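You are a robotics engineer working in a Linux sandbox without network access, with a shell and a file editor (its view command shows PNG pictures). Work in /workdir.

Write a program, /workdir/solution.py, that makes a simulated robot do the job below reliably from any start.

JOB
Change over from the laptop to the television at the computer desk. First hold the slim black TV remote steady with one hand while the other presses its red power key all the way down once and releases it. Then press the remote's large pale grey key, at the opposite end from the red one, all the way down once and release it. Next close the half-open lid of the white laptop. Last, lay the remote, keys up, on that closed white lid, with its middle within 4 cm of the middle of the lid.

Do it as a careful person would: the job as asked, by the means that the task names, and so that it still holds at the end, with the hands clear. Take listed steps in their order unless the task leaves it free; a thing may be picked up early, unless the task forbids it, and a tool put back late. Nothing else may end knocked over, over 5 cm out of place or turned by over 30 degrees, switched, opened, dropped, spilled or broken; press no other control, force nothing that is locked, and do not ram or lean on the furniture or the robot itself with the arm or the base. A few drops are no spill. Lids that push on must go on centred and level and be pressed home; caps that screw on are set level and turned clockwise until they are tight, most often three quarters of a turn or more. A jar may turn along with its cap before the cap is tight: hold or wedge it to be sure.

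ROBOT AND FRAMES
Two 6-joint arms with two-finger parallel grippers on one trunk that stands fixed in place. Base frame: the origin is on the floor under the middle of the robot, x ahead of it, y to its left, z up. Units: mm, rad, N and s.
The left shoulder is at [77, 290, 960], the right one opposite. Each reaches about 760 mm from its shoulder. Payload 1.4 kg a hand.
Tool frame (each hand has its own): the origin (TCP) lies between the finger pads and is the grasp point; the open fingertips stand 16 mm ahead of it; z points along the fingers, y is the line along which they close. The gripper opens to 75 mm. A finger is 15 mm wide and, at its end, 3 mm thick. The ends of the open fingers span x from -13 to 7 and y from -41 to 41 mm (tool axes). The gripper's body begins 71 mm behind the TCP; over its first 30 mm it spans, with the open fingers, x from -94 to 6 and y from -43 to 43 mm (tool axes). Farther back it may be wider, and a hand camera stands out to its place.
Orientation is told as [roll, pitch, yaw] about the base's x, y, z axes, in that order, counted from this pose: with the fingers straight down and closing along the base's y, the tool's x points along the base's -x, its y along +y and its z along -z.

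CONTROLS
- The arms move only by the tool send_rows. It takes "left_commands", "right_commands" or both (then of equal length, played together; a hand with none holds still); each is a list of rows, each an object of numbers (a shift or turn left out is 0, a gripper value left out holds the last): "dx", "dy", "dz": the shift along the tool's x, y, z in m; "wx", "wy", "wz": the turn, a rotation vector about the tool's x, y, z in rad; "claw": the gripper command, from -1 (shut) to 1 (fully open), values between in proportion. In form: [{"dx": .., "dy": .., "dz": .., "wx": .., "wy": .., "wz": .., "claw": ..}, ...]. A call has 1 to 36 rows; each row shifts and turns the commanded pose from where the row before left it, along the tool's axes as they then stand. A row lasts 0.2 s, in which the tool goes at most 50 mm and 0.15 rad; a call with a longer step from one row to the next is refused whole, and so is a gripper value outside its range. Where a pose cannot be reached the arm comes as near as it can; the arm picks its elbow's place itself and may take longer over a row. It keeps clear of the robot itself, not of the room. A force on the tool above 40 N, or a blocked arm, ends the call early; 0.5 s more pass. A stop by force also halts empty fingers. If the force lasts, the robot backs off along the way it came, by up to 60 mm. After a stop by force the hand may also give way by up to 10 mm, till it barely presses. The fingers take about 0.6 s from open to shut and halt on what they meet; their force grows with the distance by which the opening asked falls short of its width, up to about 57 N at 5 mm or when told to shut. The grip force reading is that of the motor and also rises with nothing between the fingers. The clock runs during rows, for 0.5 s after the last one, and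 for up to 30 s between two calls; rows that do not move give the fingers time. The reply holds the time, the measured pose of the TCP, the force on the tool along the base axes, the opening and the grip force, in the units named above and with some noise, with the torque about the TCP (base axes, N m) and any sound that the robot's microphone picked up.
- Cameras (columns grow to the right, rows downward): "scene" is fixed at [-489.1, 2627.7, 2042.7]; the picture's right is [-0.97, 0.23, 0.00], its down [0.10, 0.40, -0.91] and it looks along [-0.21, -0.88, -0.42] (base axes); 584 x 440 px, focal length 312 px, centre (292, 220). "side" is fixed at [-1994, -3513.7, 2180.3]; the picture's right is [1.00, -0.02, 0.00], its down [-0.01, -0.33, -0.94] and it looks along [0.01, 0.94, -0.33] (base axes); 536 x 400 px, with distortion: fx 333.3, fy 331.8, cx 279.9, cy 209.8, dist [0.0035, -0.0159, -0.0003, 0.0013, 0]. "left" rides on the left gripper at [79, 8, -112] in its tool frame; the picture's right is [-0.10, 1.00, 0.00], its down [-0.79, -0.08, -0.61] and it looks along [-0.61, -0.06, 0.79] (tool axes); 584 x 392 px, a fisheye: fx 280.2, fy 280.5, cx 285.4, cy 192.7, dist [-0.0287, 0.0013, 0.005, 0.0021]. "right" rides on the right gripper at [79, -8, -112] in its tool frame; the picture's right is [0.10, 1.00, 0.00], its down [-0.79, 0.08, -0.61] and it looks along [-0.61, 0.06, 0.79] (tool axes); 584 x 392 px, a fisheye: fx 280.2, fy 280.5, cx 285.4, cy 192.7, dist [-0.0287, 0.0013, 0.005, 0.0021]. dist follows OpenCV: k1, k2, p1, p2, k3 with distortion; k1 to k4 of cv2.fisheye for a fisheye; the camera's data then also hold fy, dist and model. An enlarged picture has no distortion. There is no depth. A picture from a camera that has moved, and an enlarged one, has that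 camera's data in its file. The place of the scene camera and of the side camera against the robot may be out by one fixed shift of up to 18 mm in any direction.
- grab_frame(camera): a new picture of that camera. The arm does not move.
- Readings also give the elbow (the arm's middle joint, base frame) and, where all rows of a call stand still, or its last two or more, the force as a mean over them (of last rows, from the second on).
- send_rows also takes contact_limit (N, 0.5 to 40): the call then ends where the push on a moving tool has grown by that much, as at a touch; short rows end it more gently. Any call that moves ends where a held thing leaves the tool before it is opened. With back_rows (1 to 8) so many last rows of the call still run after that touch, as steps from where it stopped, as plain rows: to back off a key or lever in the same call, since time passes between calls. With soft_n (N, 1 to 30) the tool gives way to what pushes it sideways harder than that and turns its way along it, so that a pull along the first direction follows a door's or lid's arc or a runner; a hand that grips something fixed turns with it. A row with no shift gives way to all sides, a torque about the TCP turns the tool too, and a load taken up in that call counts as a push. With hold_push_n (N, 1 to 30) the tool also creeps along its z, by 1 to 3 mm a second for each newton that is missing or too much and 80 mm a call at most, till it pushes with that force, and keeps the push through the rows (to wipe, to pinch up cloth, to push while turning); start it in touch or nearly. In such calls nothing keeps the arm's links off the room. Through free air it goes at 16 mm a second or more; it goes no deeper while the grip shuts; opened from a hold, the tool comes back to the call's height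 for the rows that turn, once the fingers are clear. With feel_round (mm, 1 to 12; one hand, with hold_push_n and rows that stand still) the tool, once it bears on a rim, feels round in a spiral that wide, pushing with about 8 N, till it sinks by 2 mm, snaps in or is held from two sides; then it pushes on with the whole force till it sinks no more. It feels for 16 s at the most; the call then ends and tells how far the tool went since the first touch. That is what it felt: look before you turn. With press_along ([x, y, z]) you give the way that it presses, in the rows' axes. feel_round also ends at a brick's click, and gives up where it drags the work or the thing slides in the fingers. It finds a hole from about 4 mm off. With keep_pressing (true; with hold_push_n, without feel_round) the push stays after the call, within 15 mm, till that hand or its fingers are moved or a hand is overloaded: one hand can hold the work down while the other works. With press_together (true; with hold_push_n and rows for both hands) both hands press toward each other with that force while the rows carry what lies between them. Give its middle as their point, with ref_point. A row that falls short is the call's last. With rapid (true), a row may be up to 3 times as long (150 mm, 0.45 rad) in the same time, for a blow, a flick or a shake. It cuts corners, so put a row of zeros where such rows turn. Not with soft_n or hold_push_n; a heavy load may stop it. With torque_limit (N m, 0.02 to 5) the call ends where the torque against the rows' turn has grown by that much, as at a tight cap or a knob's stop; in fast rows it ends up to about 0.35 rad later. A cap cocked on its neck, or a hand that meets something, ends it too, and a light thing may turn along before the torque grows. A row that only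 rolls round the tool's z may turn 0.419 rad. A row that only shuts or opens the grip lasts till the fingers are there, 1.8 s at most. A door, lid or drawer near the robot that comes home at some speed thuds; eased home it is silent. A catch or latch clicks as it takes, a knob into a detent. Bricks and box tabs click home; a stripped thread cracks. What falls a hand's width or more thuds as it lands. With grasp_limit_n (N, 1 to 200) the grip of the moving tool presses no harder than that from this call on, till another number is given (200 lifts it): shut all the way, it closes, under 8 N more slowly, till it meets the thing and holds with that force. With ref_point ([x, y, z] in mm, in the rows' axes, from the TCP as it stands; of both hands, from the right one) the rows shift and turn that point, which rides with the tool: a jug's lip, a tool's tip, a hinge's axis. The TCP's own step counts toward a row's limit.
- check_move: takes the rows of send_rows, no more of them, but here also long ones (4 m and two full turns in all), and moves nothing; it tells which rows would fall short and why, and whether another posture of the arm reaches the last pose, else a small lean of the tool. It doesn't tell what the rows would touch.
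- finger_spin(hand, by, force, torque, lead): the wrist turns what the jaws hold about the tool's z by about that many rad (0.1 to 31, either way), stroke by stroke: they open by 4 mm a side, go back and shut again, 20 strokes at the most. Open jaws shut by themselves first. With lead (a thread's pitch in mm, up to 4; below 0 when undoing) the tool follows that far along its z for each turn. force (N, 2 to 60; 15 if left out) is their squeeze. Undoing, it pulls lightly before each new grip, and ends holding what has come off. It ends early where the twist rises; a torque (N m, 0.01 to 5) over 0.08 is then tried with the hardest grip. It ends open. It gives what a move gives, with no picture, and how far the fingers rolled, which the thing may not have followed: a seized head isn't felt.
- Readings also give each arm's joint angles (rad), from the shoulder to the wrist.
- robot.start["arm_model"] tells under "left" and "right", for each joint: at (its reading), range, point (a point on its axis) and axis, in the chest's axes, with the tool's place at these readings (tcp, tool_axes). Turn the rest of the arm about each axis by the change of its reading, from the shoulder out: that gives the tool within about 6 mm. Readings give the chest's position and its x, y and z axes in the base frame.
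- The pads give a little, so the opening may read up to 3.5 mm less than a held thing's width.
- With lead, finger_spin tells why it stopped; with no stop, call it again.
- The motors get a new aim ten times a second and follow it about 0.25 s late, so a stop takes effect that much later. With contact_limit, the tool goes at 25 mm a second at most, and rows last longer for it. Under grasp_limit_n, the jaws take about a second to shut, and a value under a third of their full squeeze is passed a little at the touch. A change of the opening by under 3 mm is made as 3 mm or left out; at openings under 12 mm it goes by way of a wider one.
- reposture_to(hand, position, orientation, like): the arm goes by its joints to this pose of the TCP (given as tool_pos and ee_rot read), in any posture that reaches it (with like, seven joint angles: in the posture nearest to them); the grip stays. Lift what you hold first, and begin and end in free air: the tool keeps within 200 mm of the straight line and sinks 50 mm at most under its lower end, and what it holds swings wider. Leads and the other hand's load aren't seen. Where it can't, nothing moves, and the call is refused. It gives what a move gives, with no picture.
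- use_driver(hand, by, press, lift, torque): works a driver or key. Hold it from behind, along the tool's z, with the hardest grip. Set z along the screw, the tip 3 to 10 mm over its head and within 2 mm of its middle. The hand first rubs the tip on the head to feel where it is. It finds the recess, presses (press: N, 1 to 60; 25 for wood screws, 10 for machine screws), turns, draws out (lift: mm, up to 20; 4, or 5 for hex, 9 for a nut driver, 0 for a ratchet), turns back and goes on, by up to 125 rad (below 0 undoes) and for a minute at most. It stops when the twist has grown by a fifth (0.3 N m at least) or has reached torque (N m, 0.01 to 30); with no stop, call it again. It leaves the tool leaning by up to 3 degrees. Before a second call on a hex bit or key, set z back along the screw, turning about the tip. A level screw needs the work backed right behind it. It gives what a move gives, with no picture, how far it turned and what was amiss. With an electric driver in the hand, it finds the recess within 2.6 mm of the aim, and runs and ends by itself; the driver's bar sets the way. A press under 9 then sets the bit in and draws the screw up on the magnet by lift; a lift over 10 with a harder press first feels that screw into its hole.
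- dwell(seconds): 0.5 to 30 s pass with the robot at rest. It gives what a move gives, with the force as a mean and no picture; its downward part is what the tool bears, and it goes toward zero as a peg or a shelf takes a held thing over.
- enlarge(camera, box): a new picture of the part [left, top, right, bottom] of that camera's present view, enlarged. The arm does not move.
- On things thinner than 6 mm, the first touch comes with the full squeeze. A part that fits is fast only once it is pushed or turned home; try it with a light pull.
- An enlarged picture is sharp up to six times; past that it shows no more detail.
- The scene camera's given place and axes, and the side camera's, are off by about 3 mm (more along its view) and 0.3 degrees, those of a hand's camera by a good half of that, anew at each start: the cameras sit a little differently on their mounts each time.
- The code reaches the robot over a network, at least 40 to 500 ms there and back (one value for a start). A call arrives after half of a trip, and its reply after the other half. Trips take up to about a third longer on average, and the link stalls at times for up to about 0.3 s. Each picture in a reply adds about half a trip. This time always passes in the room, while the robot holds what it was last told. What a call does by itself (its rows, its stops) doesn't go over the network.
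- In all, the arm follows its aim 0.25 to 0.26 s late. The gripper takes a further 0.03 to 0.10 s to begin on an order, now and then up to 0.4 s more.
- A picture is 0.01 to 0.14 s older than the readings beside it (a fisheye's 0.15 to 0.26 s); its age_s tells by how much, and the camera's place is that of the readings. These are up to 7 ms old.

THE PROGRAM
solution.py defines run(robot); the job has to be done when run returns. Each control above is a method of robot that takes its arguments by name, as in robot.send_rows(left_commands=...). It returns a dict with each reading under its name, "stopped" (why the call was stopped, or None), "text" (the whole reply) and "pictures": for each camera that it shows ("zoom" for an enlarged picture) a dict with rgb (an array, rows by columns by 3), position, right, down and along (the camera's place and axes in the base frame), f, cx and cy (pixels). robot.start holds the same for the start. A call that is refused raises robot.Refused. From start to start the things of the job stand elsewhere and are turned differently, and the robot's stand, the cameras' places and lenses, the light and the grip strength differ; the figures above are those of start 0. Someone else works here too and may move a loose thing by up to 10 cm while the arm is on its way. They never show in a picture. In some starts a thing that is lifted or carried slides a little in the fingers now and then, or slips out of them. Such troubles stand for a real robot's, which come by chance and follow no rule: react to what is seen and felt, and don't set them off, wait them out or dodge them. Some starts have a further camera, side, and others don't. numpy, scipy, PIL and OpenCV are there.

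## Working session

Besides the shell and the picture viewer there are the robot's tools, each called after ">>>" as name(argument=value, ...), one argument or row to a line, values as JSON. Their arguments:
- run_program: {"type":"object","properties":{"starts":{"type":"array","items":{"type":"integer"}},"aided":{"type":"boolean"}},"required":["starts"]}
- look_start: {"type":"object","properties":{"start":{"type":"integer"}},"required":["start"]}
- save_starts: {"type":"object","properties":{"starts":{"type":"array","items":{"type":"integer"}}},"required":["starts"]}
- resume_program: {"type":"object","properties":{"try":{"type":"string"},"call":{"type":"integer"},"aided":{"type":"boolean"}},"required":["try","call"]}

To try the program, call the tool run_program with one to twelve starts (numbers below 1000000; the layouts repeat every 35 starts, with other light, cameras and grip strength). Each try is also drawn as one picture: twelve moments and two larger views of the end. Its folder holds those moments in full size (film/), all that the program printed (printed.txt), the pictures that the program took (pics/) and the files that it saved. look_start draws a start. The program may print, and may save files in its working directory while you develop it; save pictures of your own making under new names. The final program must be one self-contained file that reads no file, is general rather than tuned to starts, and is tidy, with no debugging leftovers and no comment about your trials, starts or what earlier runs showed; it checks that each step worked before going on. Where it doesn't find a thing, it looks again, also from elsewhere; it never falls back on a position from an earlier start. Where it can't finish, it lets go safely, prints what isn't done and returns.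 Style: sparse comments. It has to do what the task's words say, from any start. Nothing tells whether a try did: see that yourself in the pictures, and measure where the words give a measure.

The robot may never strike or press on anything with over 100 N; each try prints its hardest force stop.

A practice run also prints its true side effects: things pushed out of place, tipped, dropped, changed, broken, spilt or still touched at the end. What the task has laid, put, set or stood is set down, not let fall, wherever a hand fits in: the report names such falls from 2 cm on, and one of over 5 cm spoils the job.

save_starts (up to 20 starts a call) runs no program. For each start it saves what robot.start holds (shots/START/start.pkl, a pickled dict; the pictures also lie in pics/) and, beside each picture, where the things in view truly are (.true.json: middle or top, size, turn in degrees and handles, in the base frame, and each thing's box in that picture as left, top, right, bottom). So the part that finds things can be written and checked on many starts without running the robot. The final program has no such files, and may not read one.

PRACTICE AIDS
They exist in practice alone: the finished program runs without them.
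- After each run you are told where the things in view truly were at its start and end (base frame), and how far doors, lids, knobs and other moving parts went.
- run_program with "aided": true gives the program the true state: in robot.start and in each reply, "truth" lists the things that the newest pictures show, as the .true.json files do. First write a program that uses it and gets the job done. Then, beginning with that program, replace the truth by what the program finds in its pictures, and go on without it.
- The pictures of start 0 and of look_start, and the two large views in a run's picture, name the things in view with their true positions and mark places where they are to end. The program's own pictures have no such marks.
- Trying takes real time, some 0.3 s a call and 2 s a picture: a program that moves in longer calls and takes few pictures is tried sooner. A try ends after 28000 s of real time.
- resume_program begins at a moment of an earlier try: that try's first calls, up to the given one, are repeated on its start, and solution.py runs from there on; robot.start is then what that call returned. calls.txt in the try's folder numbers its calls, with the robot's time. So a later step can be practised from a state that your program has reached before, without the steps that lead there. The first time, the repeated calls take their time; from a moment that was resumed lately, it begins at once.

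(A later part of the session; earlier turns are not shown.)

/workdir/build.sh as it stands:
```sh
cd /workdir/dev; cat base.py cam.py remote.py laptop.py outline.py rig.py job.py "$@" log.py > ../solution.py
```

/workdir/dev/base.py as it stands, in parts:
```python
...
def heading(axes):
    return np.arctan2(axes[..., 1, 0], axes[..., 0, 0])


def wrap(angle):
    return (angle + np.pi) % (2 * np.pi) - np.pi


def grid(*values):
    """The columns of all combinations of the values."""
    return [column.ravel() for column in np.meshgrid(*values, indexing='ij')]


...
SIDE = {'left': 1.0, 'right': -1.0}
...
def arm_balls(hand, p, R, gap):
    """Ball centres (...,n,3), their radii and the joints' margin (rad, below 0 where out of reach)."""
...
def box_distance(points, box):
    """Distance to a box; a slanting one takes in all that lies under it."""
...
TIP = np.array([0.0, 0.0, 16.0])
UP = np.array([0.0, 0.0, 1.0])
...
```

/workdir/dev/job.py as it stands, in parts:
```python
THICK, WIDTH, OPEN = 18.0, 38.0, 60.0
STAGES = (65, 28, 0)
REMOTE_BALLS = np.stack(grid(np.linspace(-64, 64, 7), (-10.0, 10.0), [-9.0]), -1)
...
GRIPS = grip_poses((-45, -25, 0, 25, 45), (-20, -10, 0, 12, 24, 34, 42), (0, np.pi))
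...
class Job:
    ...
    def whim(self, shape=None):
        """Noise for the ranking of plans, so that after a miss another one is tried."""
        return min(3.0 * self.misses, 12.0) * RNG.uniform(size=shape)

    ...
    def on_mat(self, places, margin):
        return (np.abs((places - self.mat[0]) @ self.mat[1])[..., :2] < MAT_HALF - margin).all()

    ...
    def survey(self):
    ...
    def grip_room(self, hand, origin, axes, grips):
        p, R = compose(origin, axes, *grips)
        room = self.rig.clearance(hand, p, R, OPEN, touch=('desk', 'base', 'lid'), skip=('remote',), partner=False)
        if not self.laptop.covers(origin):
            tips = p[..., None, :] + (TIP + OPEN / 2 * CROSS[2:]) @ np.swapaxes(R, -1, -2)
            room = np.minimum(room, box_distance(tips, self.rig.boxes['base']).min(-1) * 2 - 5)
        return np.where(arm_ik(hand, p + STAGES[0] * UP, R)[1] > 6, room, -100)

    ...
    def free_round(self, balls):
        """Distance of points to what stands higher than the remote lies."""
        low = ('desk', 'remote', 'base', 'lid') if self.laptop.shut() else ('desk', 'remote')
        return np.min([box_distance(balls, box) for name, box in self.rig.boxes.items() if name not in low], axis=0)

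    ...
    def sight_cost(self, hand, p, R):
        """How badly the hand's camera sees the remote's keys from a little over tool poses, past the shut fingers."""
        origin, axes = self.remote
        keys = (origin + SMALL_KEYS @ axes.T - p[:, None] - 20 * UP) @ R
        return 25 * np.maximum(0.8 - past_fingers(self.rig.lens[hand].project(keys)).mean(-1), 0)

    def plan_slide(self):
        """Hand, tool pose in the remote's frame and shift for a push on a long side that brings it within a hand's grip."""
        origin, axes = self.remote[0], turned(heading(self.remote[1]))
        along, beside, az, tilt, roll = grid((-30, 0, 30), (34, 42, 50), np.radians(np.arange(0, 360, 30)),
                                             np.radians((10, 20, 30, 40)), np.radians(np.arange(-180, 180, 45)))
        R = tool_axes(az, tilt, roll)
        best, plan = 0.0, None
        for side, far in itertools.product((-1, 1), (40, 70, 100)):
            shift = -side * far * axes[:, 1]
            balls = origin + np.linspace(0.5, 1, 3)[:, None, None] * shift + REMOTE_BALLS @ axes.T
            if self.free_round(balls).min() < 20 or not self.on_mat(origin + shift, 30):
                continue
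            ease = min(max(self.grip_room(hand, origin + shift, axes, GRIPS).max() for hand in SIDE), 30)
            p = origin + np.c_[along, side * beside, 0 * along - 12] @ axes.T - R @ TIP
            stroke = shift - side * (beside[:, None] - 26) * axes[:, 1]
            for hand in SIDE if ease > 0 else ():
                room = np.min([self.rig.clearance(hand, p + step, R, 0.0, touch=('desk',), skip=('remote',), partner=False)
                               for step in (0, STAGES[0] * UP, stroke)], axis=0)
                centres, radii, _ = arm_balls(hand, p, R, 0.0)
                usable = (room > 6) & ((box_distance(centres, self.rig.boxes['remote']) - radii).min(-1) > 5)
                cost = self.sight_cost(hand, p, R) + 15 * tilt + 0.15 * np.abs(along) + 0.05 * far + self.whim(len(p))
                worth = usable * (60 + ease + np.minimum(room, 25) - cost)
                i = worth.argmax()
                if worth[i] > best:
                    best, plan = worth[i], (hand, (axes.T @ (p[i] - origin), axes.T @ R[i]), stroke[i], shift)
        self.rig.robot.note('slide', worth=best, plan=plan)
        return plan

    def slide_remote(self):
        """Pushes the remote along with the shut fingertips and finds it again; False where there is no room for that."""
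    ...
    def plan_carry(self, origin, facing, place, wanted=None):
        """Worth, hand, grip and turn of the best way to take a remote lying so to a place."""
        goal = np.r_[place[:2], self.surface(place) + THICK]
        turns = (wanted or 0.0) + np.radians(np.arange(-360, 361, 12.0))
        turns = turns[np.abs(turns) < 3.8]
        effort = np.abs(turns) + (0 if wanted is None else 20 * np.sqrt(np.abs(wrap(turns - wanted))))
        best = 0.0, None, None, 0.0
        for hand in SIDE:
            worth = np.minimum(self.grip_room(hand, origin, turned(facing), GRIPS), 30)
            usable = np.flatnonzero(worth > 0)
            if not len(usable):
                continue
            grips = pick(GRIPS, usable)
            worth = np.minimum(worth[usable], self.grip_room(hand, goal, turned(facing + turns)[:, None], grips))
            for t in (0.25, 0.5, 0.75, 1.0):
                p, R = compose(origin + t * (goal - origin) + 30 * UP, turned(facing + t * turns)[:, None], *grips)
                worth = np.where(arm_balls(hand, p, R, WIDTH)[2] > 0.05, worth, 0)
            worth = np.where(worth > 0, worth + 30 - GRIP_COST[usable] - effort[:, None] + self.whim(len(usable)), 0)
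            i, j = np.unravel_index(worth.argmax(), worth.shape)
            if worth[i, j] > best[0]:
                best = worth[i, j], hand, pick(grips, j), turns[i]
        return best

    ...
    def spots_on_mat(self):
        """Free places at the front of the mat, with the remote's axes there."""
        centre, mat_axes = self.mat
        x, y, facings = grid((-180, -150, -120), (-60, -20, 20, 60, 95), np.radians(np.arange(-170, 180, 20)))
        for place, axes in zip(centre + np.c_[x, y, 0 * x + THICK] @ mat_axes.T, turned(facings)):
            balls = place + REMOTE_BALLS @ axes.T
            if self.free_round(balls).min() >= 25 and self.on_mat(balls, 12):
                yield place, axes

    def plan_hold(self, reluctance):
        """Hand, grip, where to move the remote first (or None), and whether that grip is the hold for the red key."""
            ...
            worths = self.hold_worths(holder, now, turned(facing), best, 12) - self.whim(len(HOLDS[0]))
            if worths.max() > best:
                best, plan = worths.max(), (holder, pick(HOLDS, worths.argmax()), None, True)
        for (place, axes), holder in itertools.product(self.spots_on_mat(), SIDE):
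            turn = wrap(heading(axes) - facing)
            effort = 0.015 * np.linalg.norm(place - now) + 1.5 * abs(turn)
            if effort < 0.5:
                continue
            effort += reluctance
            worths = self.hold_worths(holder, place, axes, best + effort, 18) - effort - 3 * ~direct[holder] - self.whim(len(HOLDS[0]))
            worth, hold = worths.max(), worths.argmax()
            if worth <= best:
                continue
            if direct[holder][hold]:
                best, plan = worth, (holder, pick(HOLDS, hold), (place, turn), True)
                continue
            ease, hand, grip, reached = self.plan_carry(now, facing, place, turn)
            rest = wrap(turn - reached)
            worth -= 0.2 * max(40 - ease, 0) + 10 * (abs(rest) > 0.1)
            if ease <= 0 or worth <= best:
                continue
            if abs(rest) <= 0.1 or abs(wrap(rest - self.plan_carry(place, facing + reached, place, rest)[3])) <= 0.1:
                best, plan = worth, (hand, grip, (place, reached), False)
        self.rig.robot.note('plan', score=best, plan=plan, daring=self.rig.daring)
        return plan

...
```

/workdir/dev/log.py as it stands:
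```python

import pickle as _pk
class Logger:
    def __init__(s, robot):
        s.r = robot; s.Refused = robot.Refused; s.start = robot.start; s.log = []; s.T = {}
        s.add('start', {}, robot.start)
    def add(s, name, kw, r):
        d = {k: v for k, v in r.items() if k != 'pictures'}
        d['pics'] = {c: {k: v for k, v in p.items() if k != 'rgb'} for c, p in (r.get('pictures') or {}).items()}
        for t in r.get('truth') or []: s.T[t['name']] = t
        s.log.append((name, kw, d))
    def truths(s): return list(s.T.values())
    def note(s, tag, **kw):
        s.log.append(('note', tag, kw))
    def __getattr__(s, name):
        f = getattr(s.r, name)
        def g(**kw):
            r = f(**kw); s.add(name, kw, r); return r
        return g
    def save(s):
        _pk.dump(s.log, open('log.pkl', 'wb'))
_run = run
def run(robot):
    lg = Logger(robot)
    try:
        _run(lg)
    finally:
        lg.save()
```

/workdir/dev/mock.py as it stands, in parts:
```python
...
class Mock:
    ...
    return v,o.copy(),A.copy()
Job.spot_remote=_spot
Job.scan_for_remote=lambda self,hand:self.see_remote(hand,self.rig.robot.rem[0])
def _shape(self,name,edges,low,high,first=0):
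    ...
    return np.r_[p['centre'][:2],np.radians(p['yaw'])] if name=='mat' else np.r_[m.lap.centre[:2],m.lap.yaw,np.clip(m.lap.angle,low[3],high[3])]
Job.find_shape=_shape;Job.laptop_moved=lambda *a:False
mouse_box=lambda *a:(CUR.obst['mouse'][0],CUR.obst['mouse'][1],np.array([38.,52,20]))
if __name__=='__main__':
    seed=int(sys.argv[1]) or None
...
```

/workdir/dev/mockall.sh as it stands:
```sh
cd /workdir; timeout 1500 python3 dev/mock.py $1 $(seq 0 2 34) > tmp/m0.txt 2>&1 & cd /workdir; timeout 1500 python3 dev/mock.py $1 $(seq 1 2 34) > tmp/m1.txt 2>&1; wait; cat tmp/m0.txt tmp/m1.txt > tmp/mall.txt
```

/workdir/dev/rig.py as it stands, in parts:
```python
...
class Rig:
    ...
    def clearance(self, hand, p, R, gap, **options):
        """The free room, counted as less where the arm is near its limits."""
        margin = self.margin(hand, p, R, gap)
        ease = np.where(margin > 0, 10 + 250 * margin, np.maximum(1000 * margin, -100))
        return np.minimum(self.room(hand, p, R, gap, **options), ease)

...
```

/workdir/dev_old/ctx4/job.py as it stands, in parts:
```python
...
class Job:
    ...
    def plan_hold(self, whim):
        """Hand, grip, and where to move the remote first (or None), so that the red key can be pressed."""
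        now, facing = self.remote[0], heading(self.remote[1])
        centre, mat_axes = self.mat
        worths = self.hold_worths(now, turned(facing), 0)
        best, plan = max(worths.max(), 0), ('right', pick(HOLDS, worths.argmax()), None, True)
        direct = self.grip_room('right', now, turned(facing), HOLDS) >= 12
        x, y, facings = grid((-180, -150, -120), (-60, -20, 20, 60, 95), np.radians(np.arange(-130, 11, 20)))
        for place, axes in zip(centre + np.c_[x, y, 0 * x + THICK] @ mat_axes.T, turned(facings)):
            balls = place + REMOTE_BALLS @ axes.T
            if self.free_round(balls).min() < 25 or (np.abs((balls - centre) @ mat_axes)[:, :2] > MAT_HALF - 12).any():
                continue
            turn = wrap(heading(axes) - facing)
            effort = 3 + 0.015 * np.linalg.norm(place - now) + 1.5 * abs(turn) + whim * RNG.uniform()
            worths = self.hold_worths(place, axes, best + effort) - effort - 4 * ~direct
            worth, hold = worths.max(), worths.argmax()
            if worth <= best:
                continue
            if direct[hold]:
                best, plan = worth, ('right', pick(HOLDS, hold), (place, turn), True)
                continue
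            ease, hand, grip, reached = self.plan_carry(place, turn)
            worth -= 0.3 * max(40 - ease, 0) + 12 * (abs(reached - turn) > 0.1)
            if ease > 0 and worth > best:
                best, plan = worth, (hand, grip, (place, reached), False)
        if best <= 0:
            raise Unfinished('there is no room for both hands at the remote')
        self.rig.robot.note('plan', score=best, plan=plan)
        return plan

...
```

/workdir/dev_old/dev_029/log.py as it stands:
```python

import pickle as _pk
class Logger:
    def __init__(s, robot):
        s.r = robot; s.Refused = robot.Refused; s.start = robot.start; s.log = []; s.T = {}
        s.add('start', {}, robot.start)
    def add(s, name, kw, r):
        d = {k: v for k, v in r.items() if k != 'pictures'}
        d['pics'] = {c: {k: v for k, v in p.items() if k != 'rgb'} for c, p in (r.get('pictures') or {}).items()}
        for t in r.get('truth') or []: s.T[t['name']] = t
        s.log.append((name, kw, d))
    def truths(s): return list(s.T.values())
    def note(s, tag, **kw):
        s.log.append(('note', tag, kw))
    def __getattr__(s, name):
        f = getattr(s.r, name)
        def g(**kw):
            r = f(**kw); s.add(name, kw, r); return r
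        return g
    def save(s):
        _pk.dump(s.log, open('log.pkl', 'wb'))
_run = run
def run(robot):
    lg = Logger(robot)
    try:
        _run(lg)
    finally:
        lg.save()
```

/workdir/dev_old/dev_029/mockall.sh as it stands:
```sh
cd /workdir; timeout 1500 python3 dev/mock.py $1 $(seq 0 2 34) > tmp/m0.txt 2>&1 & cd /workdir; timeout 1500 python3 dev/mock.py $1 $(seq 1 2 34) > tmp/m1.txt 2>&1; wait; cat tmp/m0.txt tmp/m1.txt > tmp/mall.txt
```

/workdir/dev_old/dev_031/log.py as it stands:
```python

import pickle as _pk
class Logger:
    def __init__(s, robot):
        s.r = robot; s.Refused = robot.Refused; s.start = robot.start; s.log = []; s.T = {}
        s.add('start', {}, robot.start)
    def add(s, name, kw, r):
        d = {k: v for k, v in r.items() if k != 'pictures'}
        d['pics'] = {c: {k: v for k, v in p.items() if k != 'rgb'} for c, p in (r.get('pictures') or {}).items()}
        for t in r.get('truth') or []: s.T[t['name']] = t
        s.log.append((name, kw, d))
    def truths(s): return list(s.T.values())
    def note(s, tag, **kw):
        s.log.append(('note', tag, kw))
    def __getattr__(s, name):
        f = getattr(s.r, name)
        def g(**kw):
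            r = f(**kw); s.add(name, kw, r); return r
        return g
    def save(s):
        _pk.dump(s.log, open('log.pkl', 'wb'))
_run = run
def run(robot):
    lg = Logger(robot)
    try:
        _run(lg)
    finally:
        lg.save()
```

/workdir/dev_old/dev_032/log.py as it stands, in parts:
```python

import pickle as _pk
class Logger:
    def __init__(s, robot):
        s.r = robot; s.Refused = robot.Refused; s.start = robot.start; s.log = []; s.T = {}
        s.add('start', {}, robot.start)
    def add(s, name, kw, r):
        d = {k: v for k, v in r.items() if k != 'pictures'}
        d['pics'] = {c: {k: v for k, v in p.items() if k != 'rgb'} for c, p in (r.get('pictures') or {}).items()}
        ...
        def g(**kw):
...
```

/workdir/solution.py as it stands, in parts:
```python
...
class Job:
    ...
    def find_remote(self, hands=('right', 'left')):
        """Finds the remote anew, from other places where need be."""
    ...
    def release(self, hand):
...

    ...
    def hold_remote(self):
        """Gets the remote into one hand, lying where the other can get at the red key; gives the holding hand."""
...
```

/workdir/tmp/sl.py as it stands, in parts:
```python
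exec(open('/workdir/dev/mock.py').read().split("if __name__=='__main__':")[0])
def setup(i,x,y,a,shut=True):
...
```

```bash
cd /workdir && python3 - <<'E'
p='/workdir/dev/job.py';s=open(p).read()
old=s[s.index("            balls = origin + np.linspace(0.5, 1, 3)"):s.index("                i = worth.argmax()\n                if worth[i] > best:")]
new='''            free = self.free_round(origin + np.linspace(0.5, 1, 3)[:, None, None] * shift + REMOTE_BALLS @ axes.T).min()
            ease = max(self.grip_room(hand, origin + shift, axes, GRIPS).max() for hand in SIDE)
            if free < 10 or ease <= 0 or not self.on_mat(origin + shift, 30):
                continue
            p = origin + np.c_[along, side * beside, 0 * along - 12] @ axes.T - R @ TIP
            stroke = shift - side * (beside[:, None] - 26) * axes[:, 1]
            for hand in SIDE:
                room = np.min([self.rig.clearance(hand, p + step, R, 0.0, touch=('desk',), skip=('remote',), partner=False)
                               for step in (0, STAGES[0] * UP, stroke)], axis=0)
                centres, radii, _ = arm_balls(hand, p, R, 0.0)
                apart = (box_distance(centres, self.rig.boxes['remote']) - radii).min(-1)
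                cost = self.sight_cost(hand, p, R) + 15 * tilt + 0.2 * np.abs(along) + 0.05 * far + self.whim(len(p))
                worth = 60 + min(ease, 45) + min(free, 30) + np.minimum(room, 25) + np.minimum(apart, 8) - cost
                worth *= (room > 4) & (apart > 2)
'''
s=s.replace(old,new)
open(p,'w').write(s)
E
cat > tmp/spots.py <<'E'
exec(open('/workdir/dev/mock.py').read().split("if __name__=='__main__':")[0])
src=open('/workdir/dev/job.py').read()
for i in map(int,sys.argv[1:]):
  out=[]
  for xs,k in (((-180,-150,-120),0),((-180,-150,-120,-85,-50),0.12),((-180,-150,-120,-85,-50),0.25)):
    s=src.replace("grid((-180, -150, -120),","grid(%s,"%(xs,)).replace("effort += reluctance","effort += reluctance + %f * max(340 - place[0], 0)"%k)
    G=dict(globals());exec(s,G);J=G['Job']
    for nm in ('spot_remote','scan_for_remote','find_shape','laptop_moved'): setattr(J,nm,getattr(Job,nm))
    G['mouse_box']=mouse_box
    m=Mock(i,None);j=J(m);j.survey();t=time.time();pl=j.plan_hold(4);sc=[k for n,k in m.notes if n=='plan'][-1]['score']
    out.append('%d %s %s %s keep%d %.0fs'%(sc,pl[0][0],pl[2] and pl[2][0][:2].round(),pl[2] and round(np.degrees(wrap(heading(m.rem[1])+pl[2][1]))),pl[3],time.time()-t))
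  print(i,' | '.join(out),flush=True)
E
export OMP_NUM_THREADS=1; python3 tmp/spots.py 1 8 14 16 19 & python3 tmp/spots.py 22 26 20 27 29; wait
```

```text
1 88 r [270. -89.] 90 keep0 7s | 85 r [ 294. -115.] 30 keep0 12s | 79 r [ 294. -115.] 30 keep0 12s
22 88 r [270. -89.] 90 keep0 8s | 83 l [ 294. -115.] 30 keep0 13s | 77 l [ 294. -115.] 30 keep0 13s
26 88 r [270. -89.] 90 keep0 9s | 85 r [ 294. -115.] 30 keep0 13s | 79 r [ 294. -115.] 30 keep0 8s
8 88 r [270. -89.] 90 keep0 8s | 80 r [ 294. -115.] 30 keep0 12s | 74 r [ 294. -115.] 30 keep0 12s
20 90 r [ 321. -137.] 50 keep0 12s | 90 r [ 341. -160.] 50 keep0 13s | 90 r [ 341. -160.] 50 keep0 10s
14 90 r [ 341. -160.] 50 keep0 13s | 90 r [ 341. -160.] 50 keep0 13s | 90 r [ 341. -160.] 50 keep0 12s
27 89 r [ 301. -115.] 30 keep0 12s | 89 r [ 341. -160.] 50 keep0 13s | 89 r [ 341. -160.] 50 keep0 11s
16 89 r [ 312. -186.] 50 keep0 12s | 87 r [ 367. -136.] 130 keep0 15s | 87 r [ 367. -136.] 130 keep0 14s
29 89 r [ 394. -169.] 90 keep0 11s | 89 r [ 394. -169.] 90 keep0 14s | 89 r [ 394. -169.] 90 keep0 14s
19 90 r [ 404. -122.] 90 keep0 14s | 90 r [ 404. -122.] 90 keep0 17s | 90 r [ 404. -122.] 90 keep0 17s
```

```bash
cd /workdir && python3 - <<'E'
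p='/workdir/dev/job.py';s=open(p).read()
s=s.replace("grid((-180, -150, -120),","grid((-180, -150, -120, -85),").replace("effort += reluctance","effort += reluctance + 0.12 * max(340 - place[0], 0)")
s=s.replace('''                worth = np.where(arm_balls(hand, p, R, WIDTH)[2] > 0.05, worth, 0)
''','''                room = self.rig.room(hand, p, R, WIDTH, touch=('desk', 'base', 'lid'), skip=('remote',), partner=False)
                worth = np.minimum(worth, np.maximum(30 + 0.6 * room, 1) * (arm_balls(hand, p, R, WIDTH)[2] > 0.05))
''')
s=s.replace("worth -= 0.2 * max(40 - ease, 0)","worth -= 0.3 * max(40 - ease, 0)")
open(p,'w').write(s)
E
cp tmp/mall.txt tmp/mall_old.txt; export OMP_NUM_THREADS=1; time bash dev/mockall.sh 0; sort -n tmp/mall.txt | cut -c1-200
```

```text
0 off 3 r/r1 g/r0  plan 84r10 96l01 pr 37@8/429 41@8/405 lid [('l', 33)] lay [('r', 57, 0)] m53 b93 a35 j4 w93 l18 r86 103 34 16s
1 off 2 r/r1 g/r0  plan 85r10 99l01 pr 36@8/241 47@8/352 lid [('l', 33)] lay [('l', 60, 0)] m21 b30 a36 j6 w15 l16 r37 104 33 21s
2 off 3 r/r1 g/r0  plan 87r10 99l01 pr 31@8/392 39@8/429 lid [('l', 28)] lay [('r', 54, 0)] m55 b43 a33 j7 w104 l17 r25 101 33 18s
3 off 3 r/r1 g/r0  plan 74r10 85l01 pr 37@18/506 36@8/462 lid [('l', 20)] lay [('r', 53, 0)] m44 b70 a42 j5 w68 l10 r74 103 34 27s
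4 off 3 r/r1 g/r0  plan 89r10 99l01 pr 31@8/391 44@8/431 lid [('l', 32)] lay [('l', 56, 0)] m53 b112 a33 j4 w119 l16 r46 100 33 17s
5 off 3 r/r1 g/r0  plan 85r10 95l01 pr 30@8/442 47@8/475 lid [('l', 31)] lay [('l', 49, 0)] m42 b70 a28 j4 w126 l16 r67 102 33 15s
6 off 3 r/r1 g/r0  plan 73r10 83r10 95l01 pr 37@8/447 47@8/386 lid [('l', 31)] lay [('r', 56, 0)] m37 b45 a35 j4 w90 l28 r40 115 40 30s
7 off 1 r/r1 g/r0  plan 84r10 93l01 pr 31@8/440 46@8/478 lid [('l', 28)] lay [('l', 52, 0)] m57 b113 a33 j4 w126 l16 r44 103 33 15s
8 off 2 r/r1 g/r0  plan 80r10 93l01 pr 36@8/246 40@8/356 lid [('l', 33)] lay [('l', 60, 0)] m39 b49 a36 j6 w16 l18 r55 105 34 25s
9 off 3 r/l1 g/r0  plan 68l10 77r01 pr 36@18/587 35@8/500 lid [('l', 31)] lay [('l', 40, 0)] m91 b159 a37 j3 w131 l18 r33 101 31 14s
10 off 3 r/r1 g/r0  plan 86r10 95l01 pr 31@8/441 43@8/480 lid [('l', 32)] lay [('l', 52, 0)] m71 b123 a33 j10 w117 l15 r100 101 32 14s
11 off 3 r/r1 g/r0  plan 88r10 99l01 pr 32@8/383 42@8/410 lid [('l', 31)] lay [('r', 55, 0)] m51 b49 a29 j2 w119 l28 r78 101 32 17s
12 off 3 r/l1 g/r0  plan 42r10 62r01 pr 32@28/613 34@8/501 lid [('l', 29)] lay [('l', 41, 0)] m67 b97 a32 j4 w116 l26 r57 98 32 17s
13 off 3 r/r1 g/r0  plan 87r10 99l01 pr 36@8/403 31@8/356 lid [('l', 31)] lay [('r', 55, 0)] m44 b42 a35 j4 w86 l27 r19 102 34 16s
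14 off 3 r/r1 g/r0  plan 90r10 99l01 pr 31@8/266 47@8/368 lid [('l', 29)] lay [('l', 55, 0)] m38 b60 a33 j8 w33 l23 r60 102 33 18s
15 off 3 r/r1 g/r0  plan 75r10 85l01 pr 37@18/506 38@8/462 lid [('l', 31)] lay [('r', 53, 0)] m45 b70 a42 j4 w122 l18 r74 101 33 26s
16 off 4 r/r1 g/r0  plan 87r10 99l01 pr 37@8/364 47@8/342 lid [('l', 30)] lay [('l', 58, 0)] m30 b44 a34 j3 w66 l24 r42 100 33 20s
17 off 3 r/r1 g/r0  plan 86r10 96l01 pr 31@8/440 46@8/478 lid [('l', 31)] lay [('l', 52, 0)] m45 b106 a33 j9 w122 l24 r41 101 32 15s
18 off 3 r/r1 g/r0  plan 69r10 80l01 pr 31@18/506 31@8/461 lid [('l', 31)] lay [('r', 55, 0)] m44 b70 a31 j3 w109 l14 r52 102 32 24s
19 off 3 r/r1 g/r0  plan 90r10 99l01 pr 36@8/364 30@8/416 lid [('l', 33)] lay [('l', 58, 0)] m44 b68 a36 j10 w109 l19 r75 99 32 22s
20 off 3 r/r1 g/r0  plan 90r10 99l01 pr 36@8/262 47@8/365 lid [('l', 29)] lay [('r', 56, 0)] m40 b58 a35 j7 w71 l19 r71 101 32 18s
21 off 3 r/r1 g/r0  plan 78r10 90l01 pr 31@8/458 35@8/416 lid [('l', 31)] lay [('r', 55, 0)] m34 b47 a32 j5 w93 l13 r49 99 32 23s
22 off 2 r/r1 g/r0  plan 83l10 99l01 pr 36@8/241 47@8/351 lid [('l', 34)] lay [('l', 60, 0)] m20 b30 a35 j7 w16 l24 r40 101 33 22s
23 off 3 r/r1 g/r0  plan 88r10 99l01 pr 31@8/391 38@8/428 lid [('l', 28)] lay [('r', 54, 0)] m49 b55 a33 j6 w93 l16 r55 100 32 19s
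24 off 3 r/r1 g/r0  plan 89r10 99l01 pr 31@8/391 47@8/431 lid [('l', 33)] lay [('l', 56, 0)] m51 b89 a33 j4 w119 l16 r62 99 32 16s
25 off 3 r/r1 g/r0  plan 90r10 99l01 pr 33@8/382 47@8/411 lid [('l', 33)] lay [('l', 55, 0)] m44 b63 a31 j4 w115 l20 r71 101 32 16s
26 off 2 r/r1 g/r0  plan 85r10 99l01 pr 36@8/242 47@8/352 lid [('l', 32)] lay [('l', 59, 0)] m39 b50 a36 j2 w24 l18 r59 104 34 21s
27 off 3 r/r1 g/r0  plan 89r10 99l01 pr 36@8/262 47@8/365 lid [('l', 29)] lay [('r', 56, 0)] m40 b66 a35 j4 w71 l21 r71 102 33 19s
28 off 4 r/r1 g/r0  plan 89r10 99l01 pr 30@8/391 32@8/394 lid [('l', 33)] lay [('l', 56, 0)] m48 b49 a32 j11 w105 l17 r79 99 32 18s
29 off 3 r/r1 g/r0  plan 89r10 99l01 pr 31@8/342 31@8/383 lid [('l', 33)] lay [('l', 56, 0)] m87 b95 a33 j9 w103 l20 r118 100 32 19s
30 off 3 r/r1 g/r0  plan 87r10 99l01 pr 37@8/378 47@8/397 lid [('l', 31)] lay [('r', 51, 0)] m58 b61 a37 j3 w115 l18 r74 103 33 16s
31 off 3 r/r1 g/r0  plan 85r10 96l01 pr 36@8/432 40@8/419 lid [('l', 32)] lay [('r', 53, 0)] m52 b88 a37 j7 w93 l17 r76 100 33 17s
32 off 3 r/r1 g/r0  plan 88r10 99l01 pr 33@8/382 47@8/411 lid [('l', 33)] lay [('l', 55, 0)] m39 b70 a31 j5 w115 l19 r56 102 33 17s
33 off 3 r/r1 g/r0  plan 87r10 99l01 pr 33@8/334 45@8/365 lid [('l', 33)] lay [('l', 56, 0)] m47 b68 a31 j4 w94 l18 r22 101 34 18s
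34 off 4 r/r1 g/r0  plan 88r10 99l01 pr 31@8/342 41@8/383 lid [('l', 31)] lay [('l', 56, 0)] m46 b60 a33 j8 w103 l27 r56 101 33 17s
real	5m46.755s
user	10m55.370s
sys	0m2.566s
```

```bash
cd /workdir && export OMP_NUM_THREADS=1; time (python3 dev/mix.py 0 2003 2004 2007 2021 2039 2040 2042 2056 2013 > tmp/x0.txt 2>&1 & python3 dev/mix.py 0 2072 2077 2087 2108 2109 2112 2136 2122 > tmp/x1.txt 2>&1; python3 dev/mix.py 1 1042 >> tmp/x1.txt; wait); cat tmp/x0.txt tmp/x1.txt | cut -c1-300
```

```text
2003 (8, 8, 8) lay[ 297. -112.]>[ 238. -164.]@30 off 2 r/r1 g/r0  plan 80r10 93l01 sl pr 36@8/246 40@8/356 lid [('l', 33)] lay [('l', 60, 0), ('l', 56, 0)] m35 b41 a36 j3 w24 l18 r44 111
2004 (9, 9, 9) lay[ 541. -101.]>[624. -68.]@-90 off 3 r/l1 g/r0  plan 68l10 77r01 sl 149r70 pr 36@18/587 35@8/500 lid [('l', 31)] lay [('l', 40, 0), ('-', 0, 70), ('-', 0, 70), ('-', 0, 70), ('l', 42, 0)] m33 b112 a37 j2 w111 l18 r33 115
2007 (12, 12, 12) 2[ 543. -158.]>[ 587. -238.]@-77 off 2 r/r1 g/r0  plan 42r10 62r01 NONE NONE NONE 54r10 70l01 sl 160r40 pr 29@28/552 36@8/511 lid [('l', 29)] lay [('l', 49, 0)] m57 b97 a30 j3 w133 l26 r57 128
2021 (26, 26, 26) lay[ 294. -113.]>[ 244. -116.]@29 off 2 r/r1 g/r0  plan 85r10 99l01 sl pr 36@8/242 47@8/352 lid [('l', 32)] lay [('l', 59, 0), ('l', 60, 0)] m39 b50 a30 j8 w19 l18 r59 110
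2039 (9, 9, 9) lay[ 541. -101.]>[608. -38.]@-90 off 3 r/l1 g/r0  plan 68l10 77r01 sl 151r70 pr 36@18/587 35@8/500 lid [('l', 31)] lay [('l', 40, 0), ('-', 0, 70), ('-', 0, 70), ('-', 0, 70), ('l', 54, 0)] m37 b95 a37 j3 w131 l18 r33 114
2040 (10, 10, 10) 2[ 493. -146.]>[ 590. -132.]@90 off 3 r/r1 g/r0  plan 86r10 95l01 NONE NONE NONE 86l11 sl 150r40 pr 33@8/438 47@8/475 lid [('l', 32)] lay [('l', 52, 0)] m43 b85 a31 j2 w117 l15 r40 120
2042 (12, 12, 12) lay[ 543. -158.]>[ 629. -204.]@-77 off 11 r/l1 g/r0  plan 42r10 62r01 sl 147r70 pr 32@28/613 34@8/501 lid [('l', 29)] lay [('l', 41, 0), ('-', 0, 70), ('-', 0, 70), ('-', 0, 70), ('r', 49, 12)] m38 b93 a32 j2 w116 l26 r38 112
2056 (26, 26, 26) 2[ 294. -113.]>[239. -99.]@29 off 2 r/r1 g/r0  plan 85r10 99l01 83l11 sl pr 33@8/240 47@8/351 lid [('l', 32)] lay [('l', 59, 0)] m37 b48 a41 j2 w15 l18 r58 111
2013 (18, 18, 18) 2[ 526. -170.]>[ 593. -160.]@130 off 3 r/r1 g/r0  plan 69r10 80l01 74r10 83l01 sl pr 39@18/500 39@8/450 lid [('l', 31)] lay [('r', 55, 0)] m46 b82 a38 j2 w115 l6 r31 123
2072 (7, 7, 7) lay[ 492. -148.]>[ 588. -143.]@89 off 3 r/r1 g/r0  plan 84r10 93l01 sl 152r39 pr 31@8/440 46@8/478 lid [('l', 28)] lay [('l', 52, 0), ('-', 0, 70), ('-', 0, 70), ('-', 0, 70), ('l', 52, 0)] m32 b93 a33 j2 w126 l16 r42 116
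2077 (12, 12, 12) grey[ 543. -158.]>[ 616. -180.]@-77 off 9 r/l1 g/r0  plan 42r10 62r01 sl 156r70 pr 32@28/613 34@8/501 33@18/567 lid [('l', 29)] lay [('-', 0, 70), ('-', 0, 70), ('-', 0, 70), ('r', 54, 70), ('r', 49, 12)] m32 b97 a32 j3 w116 l26 r51 124
2087 (22, 22, 22) lay[ 295. -116.]>[205. -83.]@30 off 1 r/r1 g/r0  plan 83l10 99l01 sl pr 36@8/241 47@8/352 lid [('l', 34)] lay [('l', 60, 0), ('l', 60, 0)] m20 b30 a35 j5 w16 l24 r40 105
2108 (8, 8, 8) grey[ 297. -112.]>[ 231. -116.]@30 off 1 r/r1 g/r0  plan 80r10 93l01 sl pr 36@8/246 40@8/356 45@8/302 lid [('l', 33)] lay [('l', 59, 0)] m39 b51 a36 j3 w13 l18 r55 112
2109 (9, 9, 9) 2[ 541. -101.]>[ 628. -145.]@-90 off 2 r/l1 g/r0  plan 68l10 77r01 NONE NONE NONE 70r11 sl 139r70 pr 37@18/567 41@8/519 lid [('l', 31)] lay [('l', 44, 0)] m18 b104 a40 j2 w131 l17 r33 116
2112 (12, 12, 12) 2[ 543. -158.]>[ 636. -123.]@-77 off 2 r/l1 g/r0  plan 42r10 62r01 NONE NONE NONE 68r01 sl 147r100 pr 19@18/603 39@8/498 lid [('l', 29)] lay [('l', 40, 0)] m47 b93 a30 j3 w122 l26 r34 108
2136 (1, 1, 1) grey[ 293. -113.]>[201. -79.]@29 off 1 r/r1 g/r0  plan 85r10 99l01 sl pr 36@8/241 47@8/352 38@8/310 lid [('l', 33)] lay [('l', 55, 0)] m21 b30 a36 j4 w15 l16 r37 107
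2122 (22, 22, 22) 1[ 301. -145.]>[ 203. -150.]@-45 off 2 r/r1 g/r0  plan 83l10 80r10 98l01 sl pr 29@8/240 47@8/351 lid [('l', 34)] lay [('l', 60, 0)] m5 b30 a36 j2 w11 l21 r26 108
1042 (26, 12, 0)  off 1 r/r1 g/r0  plan 80r10 78r10 98l01 sl pr 32@8/259 46@8/345 lid [('l', 34)] lay [('l', 60, 0)] m32 b52 a38 j9 w16 l18 r61 108
real	4m35.991s
user	8m38.960s
sys	0m1.545s
```

```bash
cd /workdir && cat > dev/e17.py <<'E'

_survey = Job.survey
def survey(self):
    _survey(self)
    if self.mat[0][0] < 645: return
    holder = self.hold_remote(); self.release(holder); self.find_remote()
    x0 = self.remote[0][0]
    self.grip_room = lambda hand, origin, axes, grips: np.array([(origin[0] - x0) * (0.45 if x0 < 520 else 0.7)])
    self.slide_remote()
    del self.grip_room
    print('arranged at', self.remote[0].round(), round(np.degrees(heading(self.remote[1]))))
Job.survey = survey
E
bash build.sh e17.py && python3 -m py_compile solution.py && tail -45 solution.py | head -20
```

```text
        print('Not done: %s (%s).' % (', '.join(name for name, _ in steps), why))
    try:
        job.withdraw()
    except robot.Refused as why:
        print('Not done: take the hands clear (%s).' % why)

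_survey = Job.survey
def survey(self):
    _survey(self)
    if self.mat[0][0] < 645: return
    holder = self.hold_remote(); self.release(holder); self.find_remote()
    x0 = self.remote[0][0]
    self.grip_room = lambda hand, origin, axes, grips: np.array([(origin[0] - x0) * (0.45 if x0 < 520 else 0.7)])
    self.slide_remote()
    del self.grip_room
    print('arranged at', self.remote[0].round(), round(np.degrees(heading(self.remote[1]))))
Job.survey = survey

import pickle as _pk
class Logger:
```

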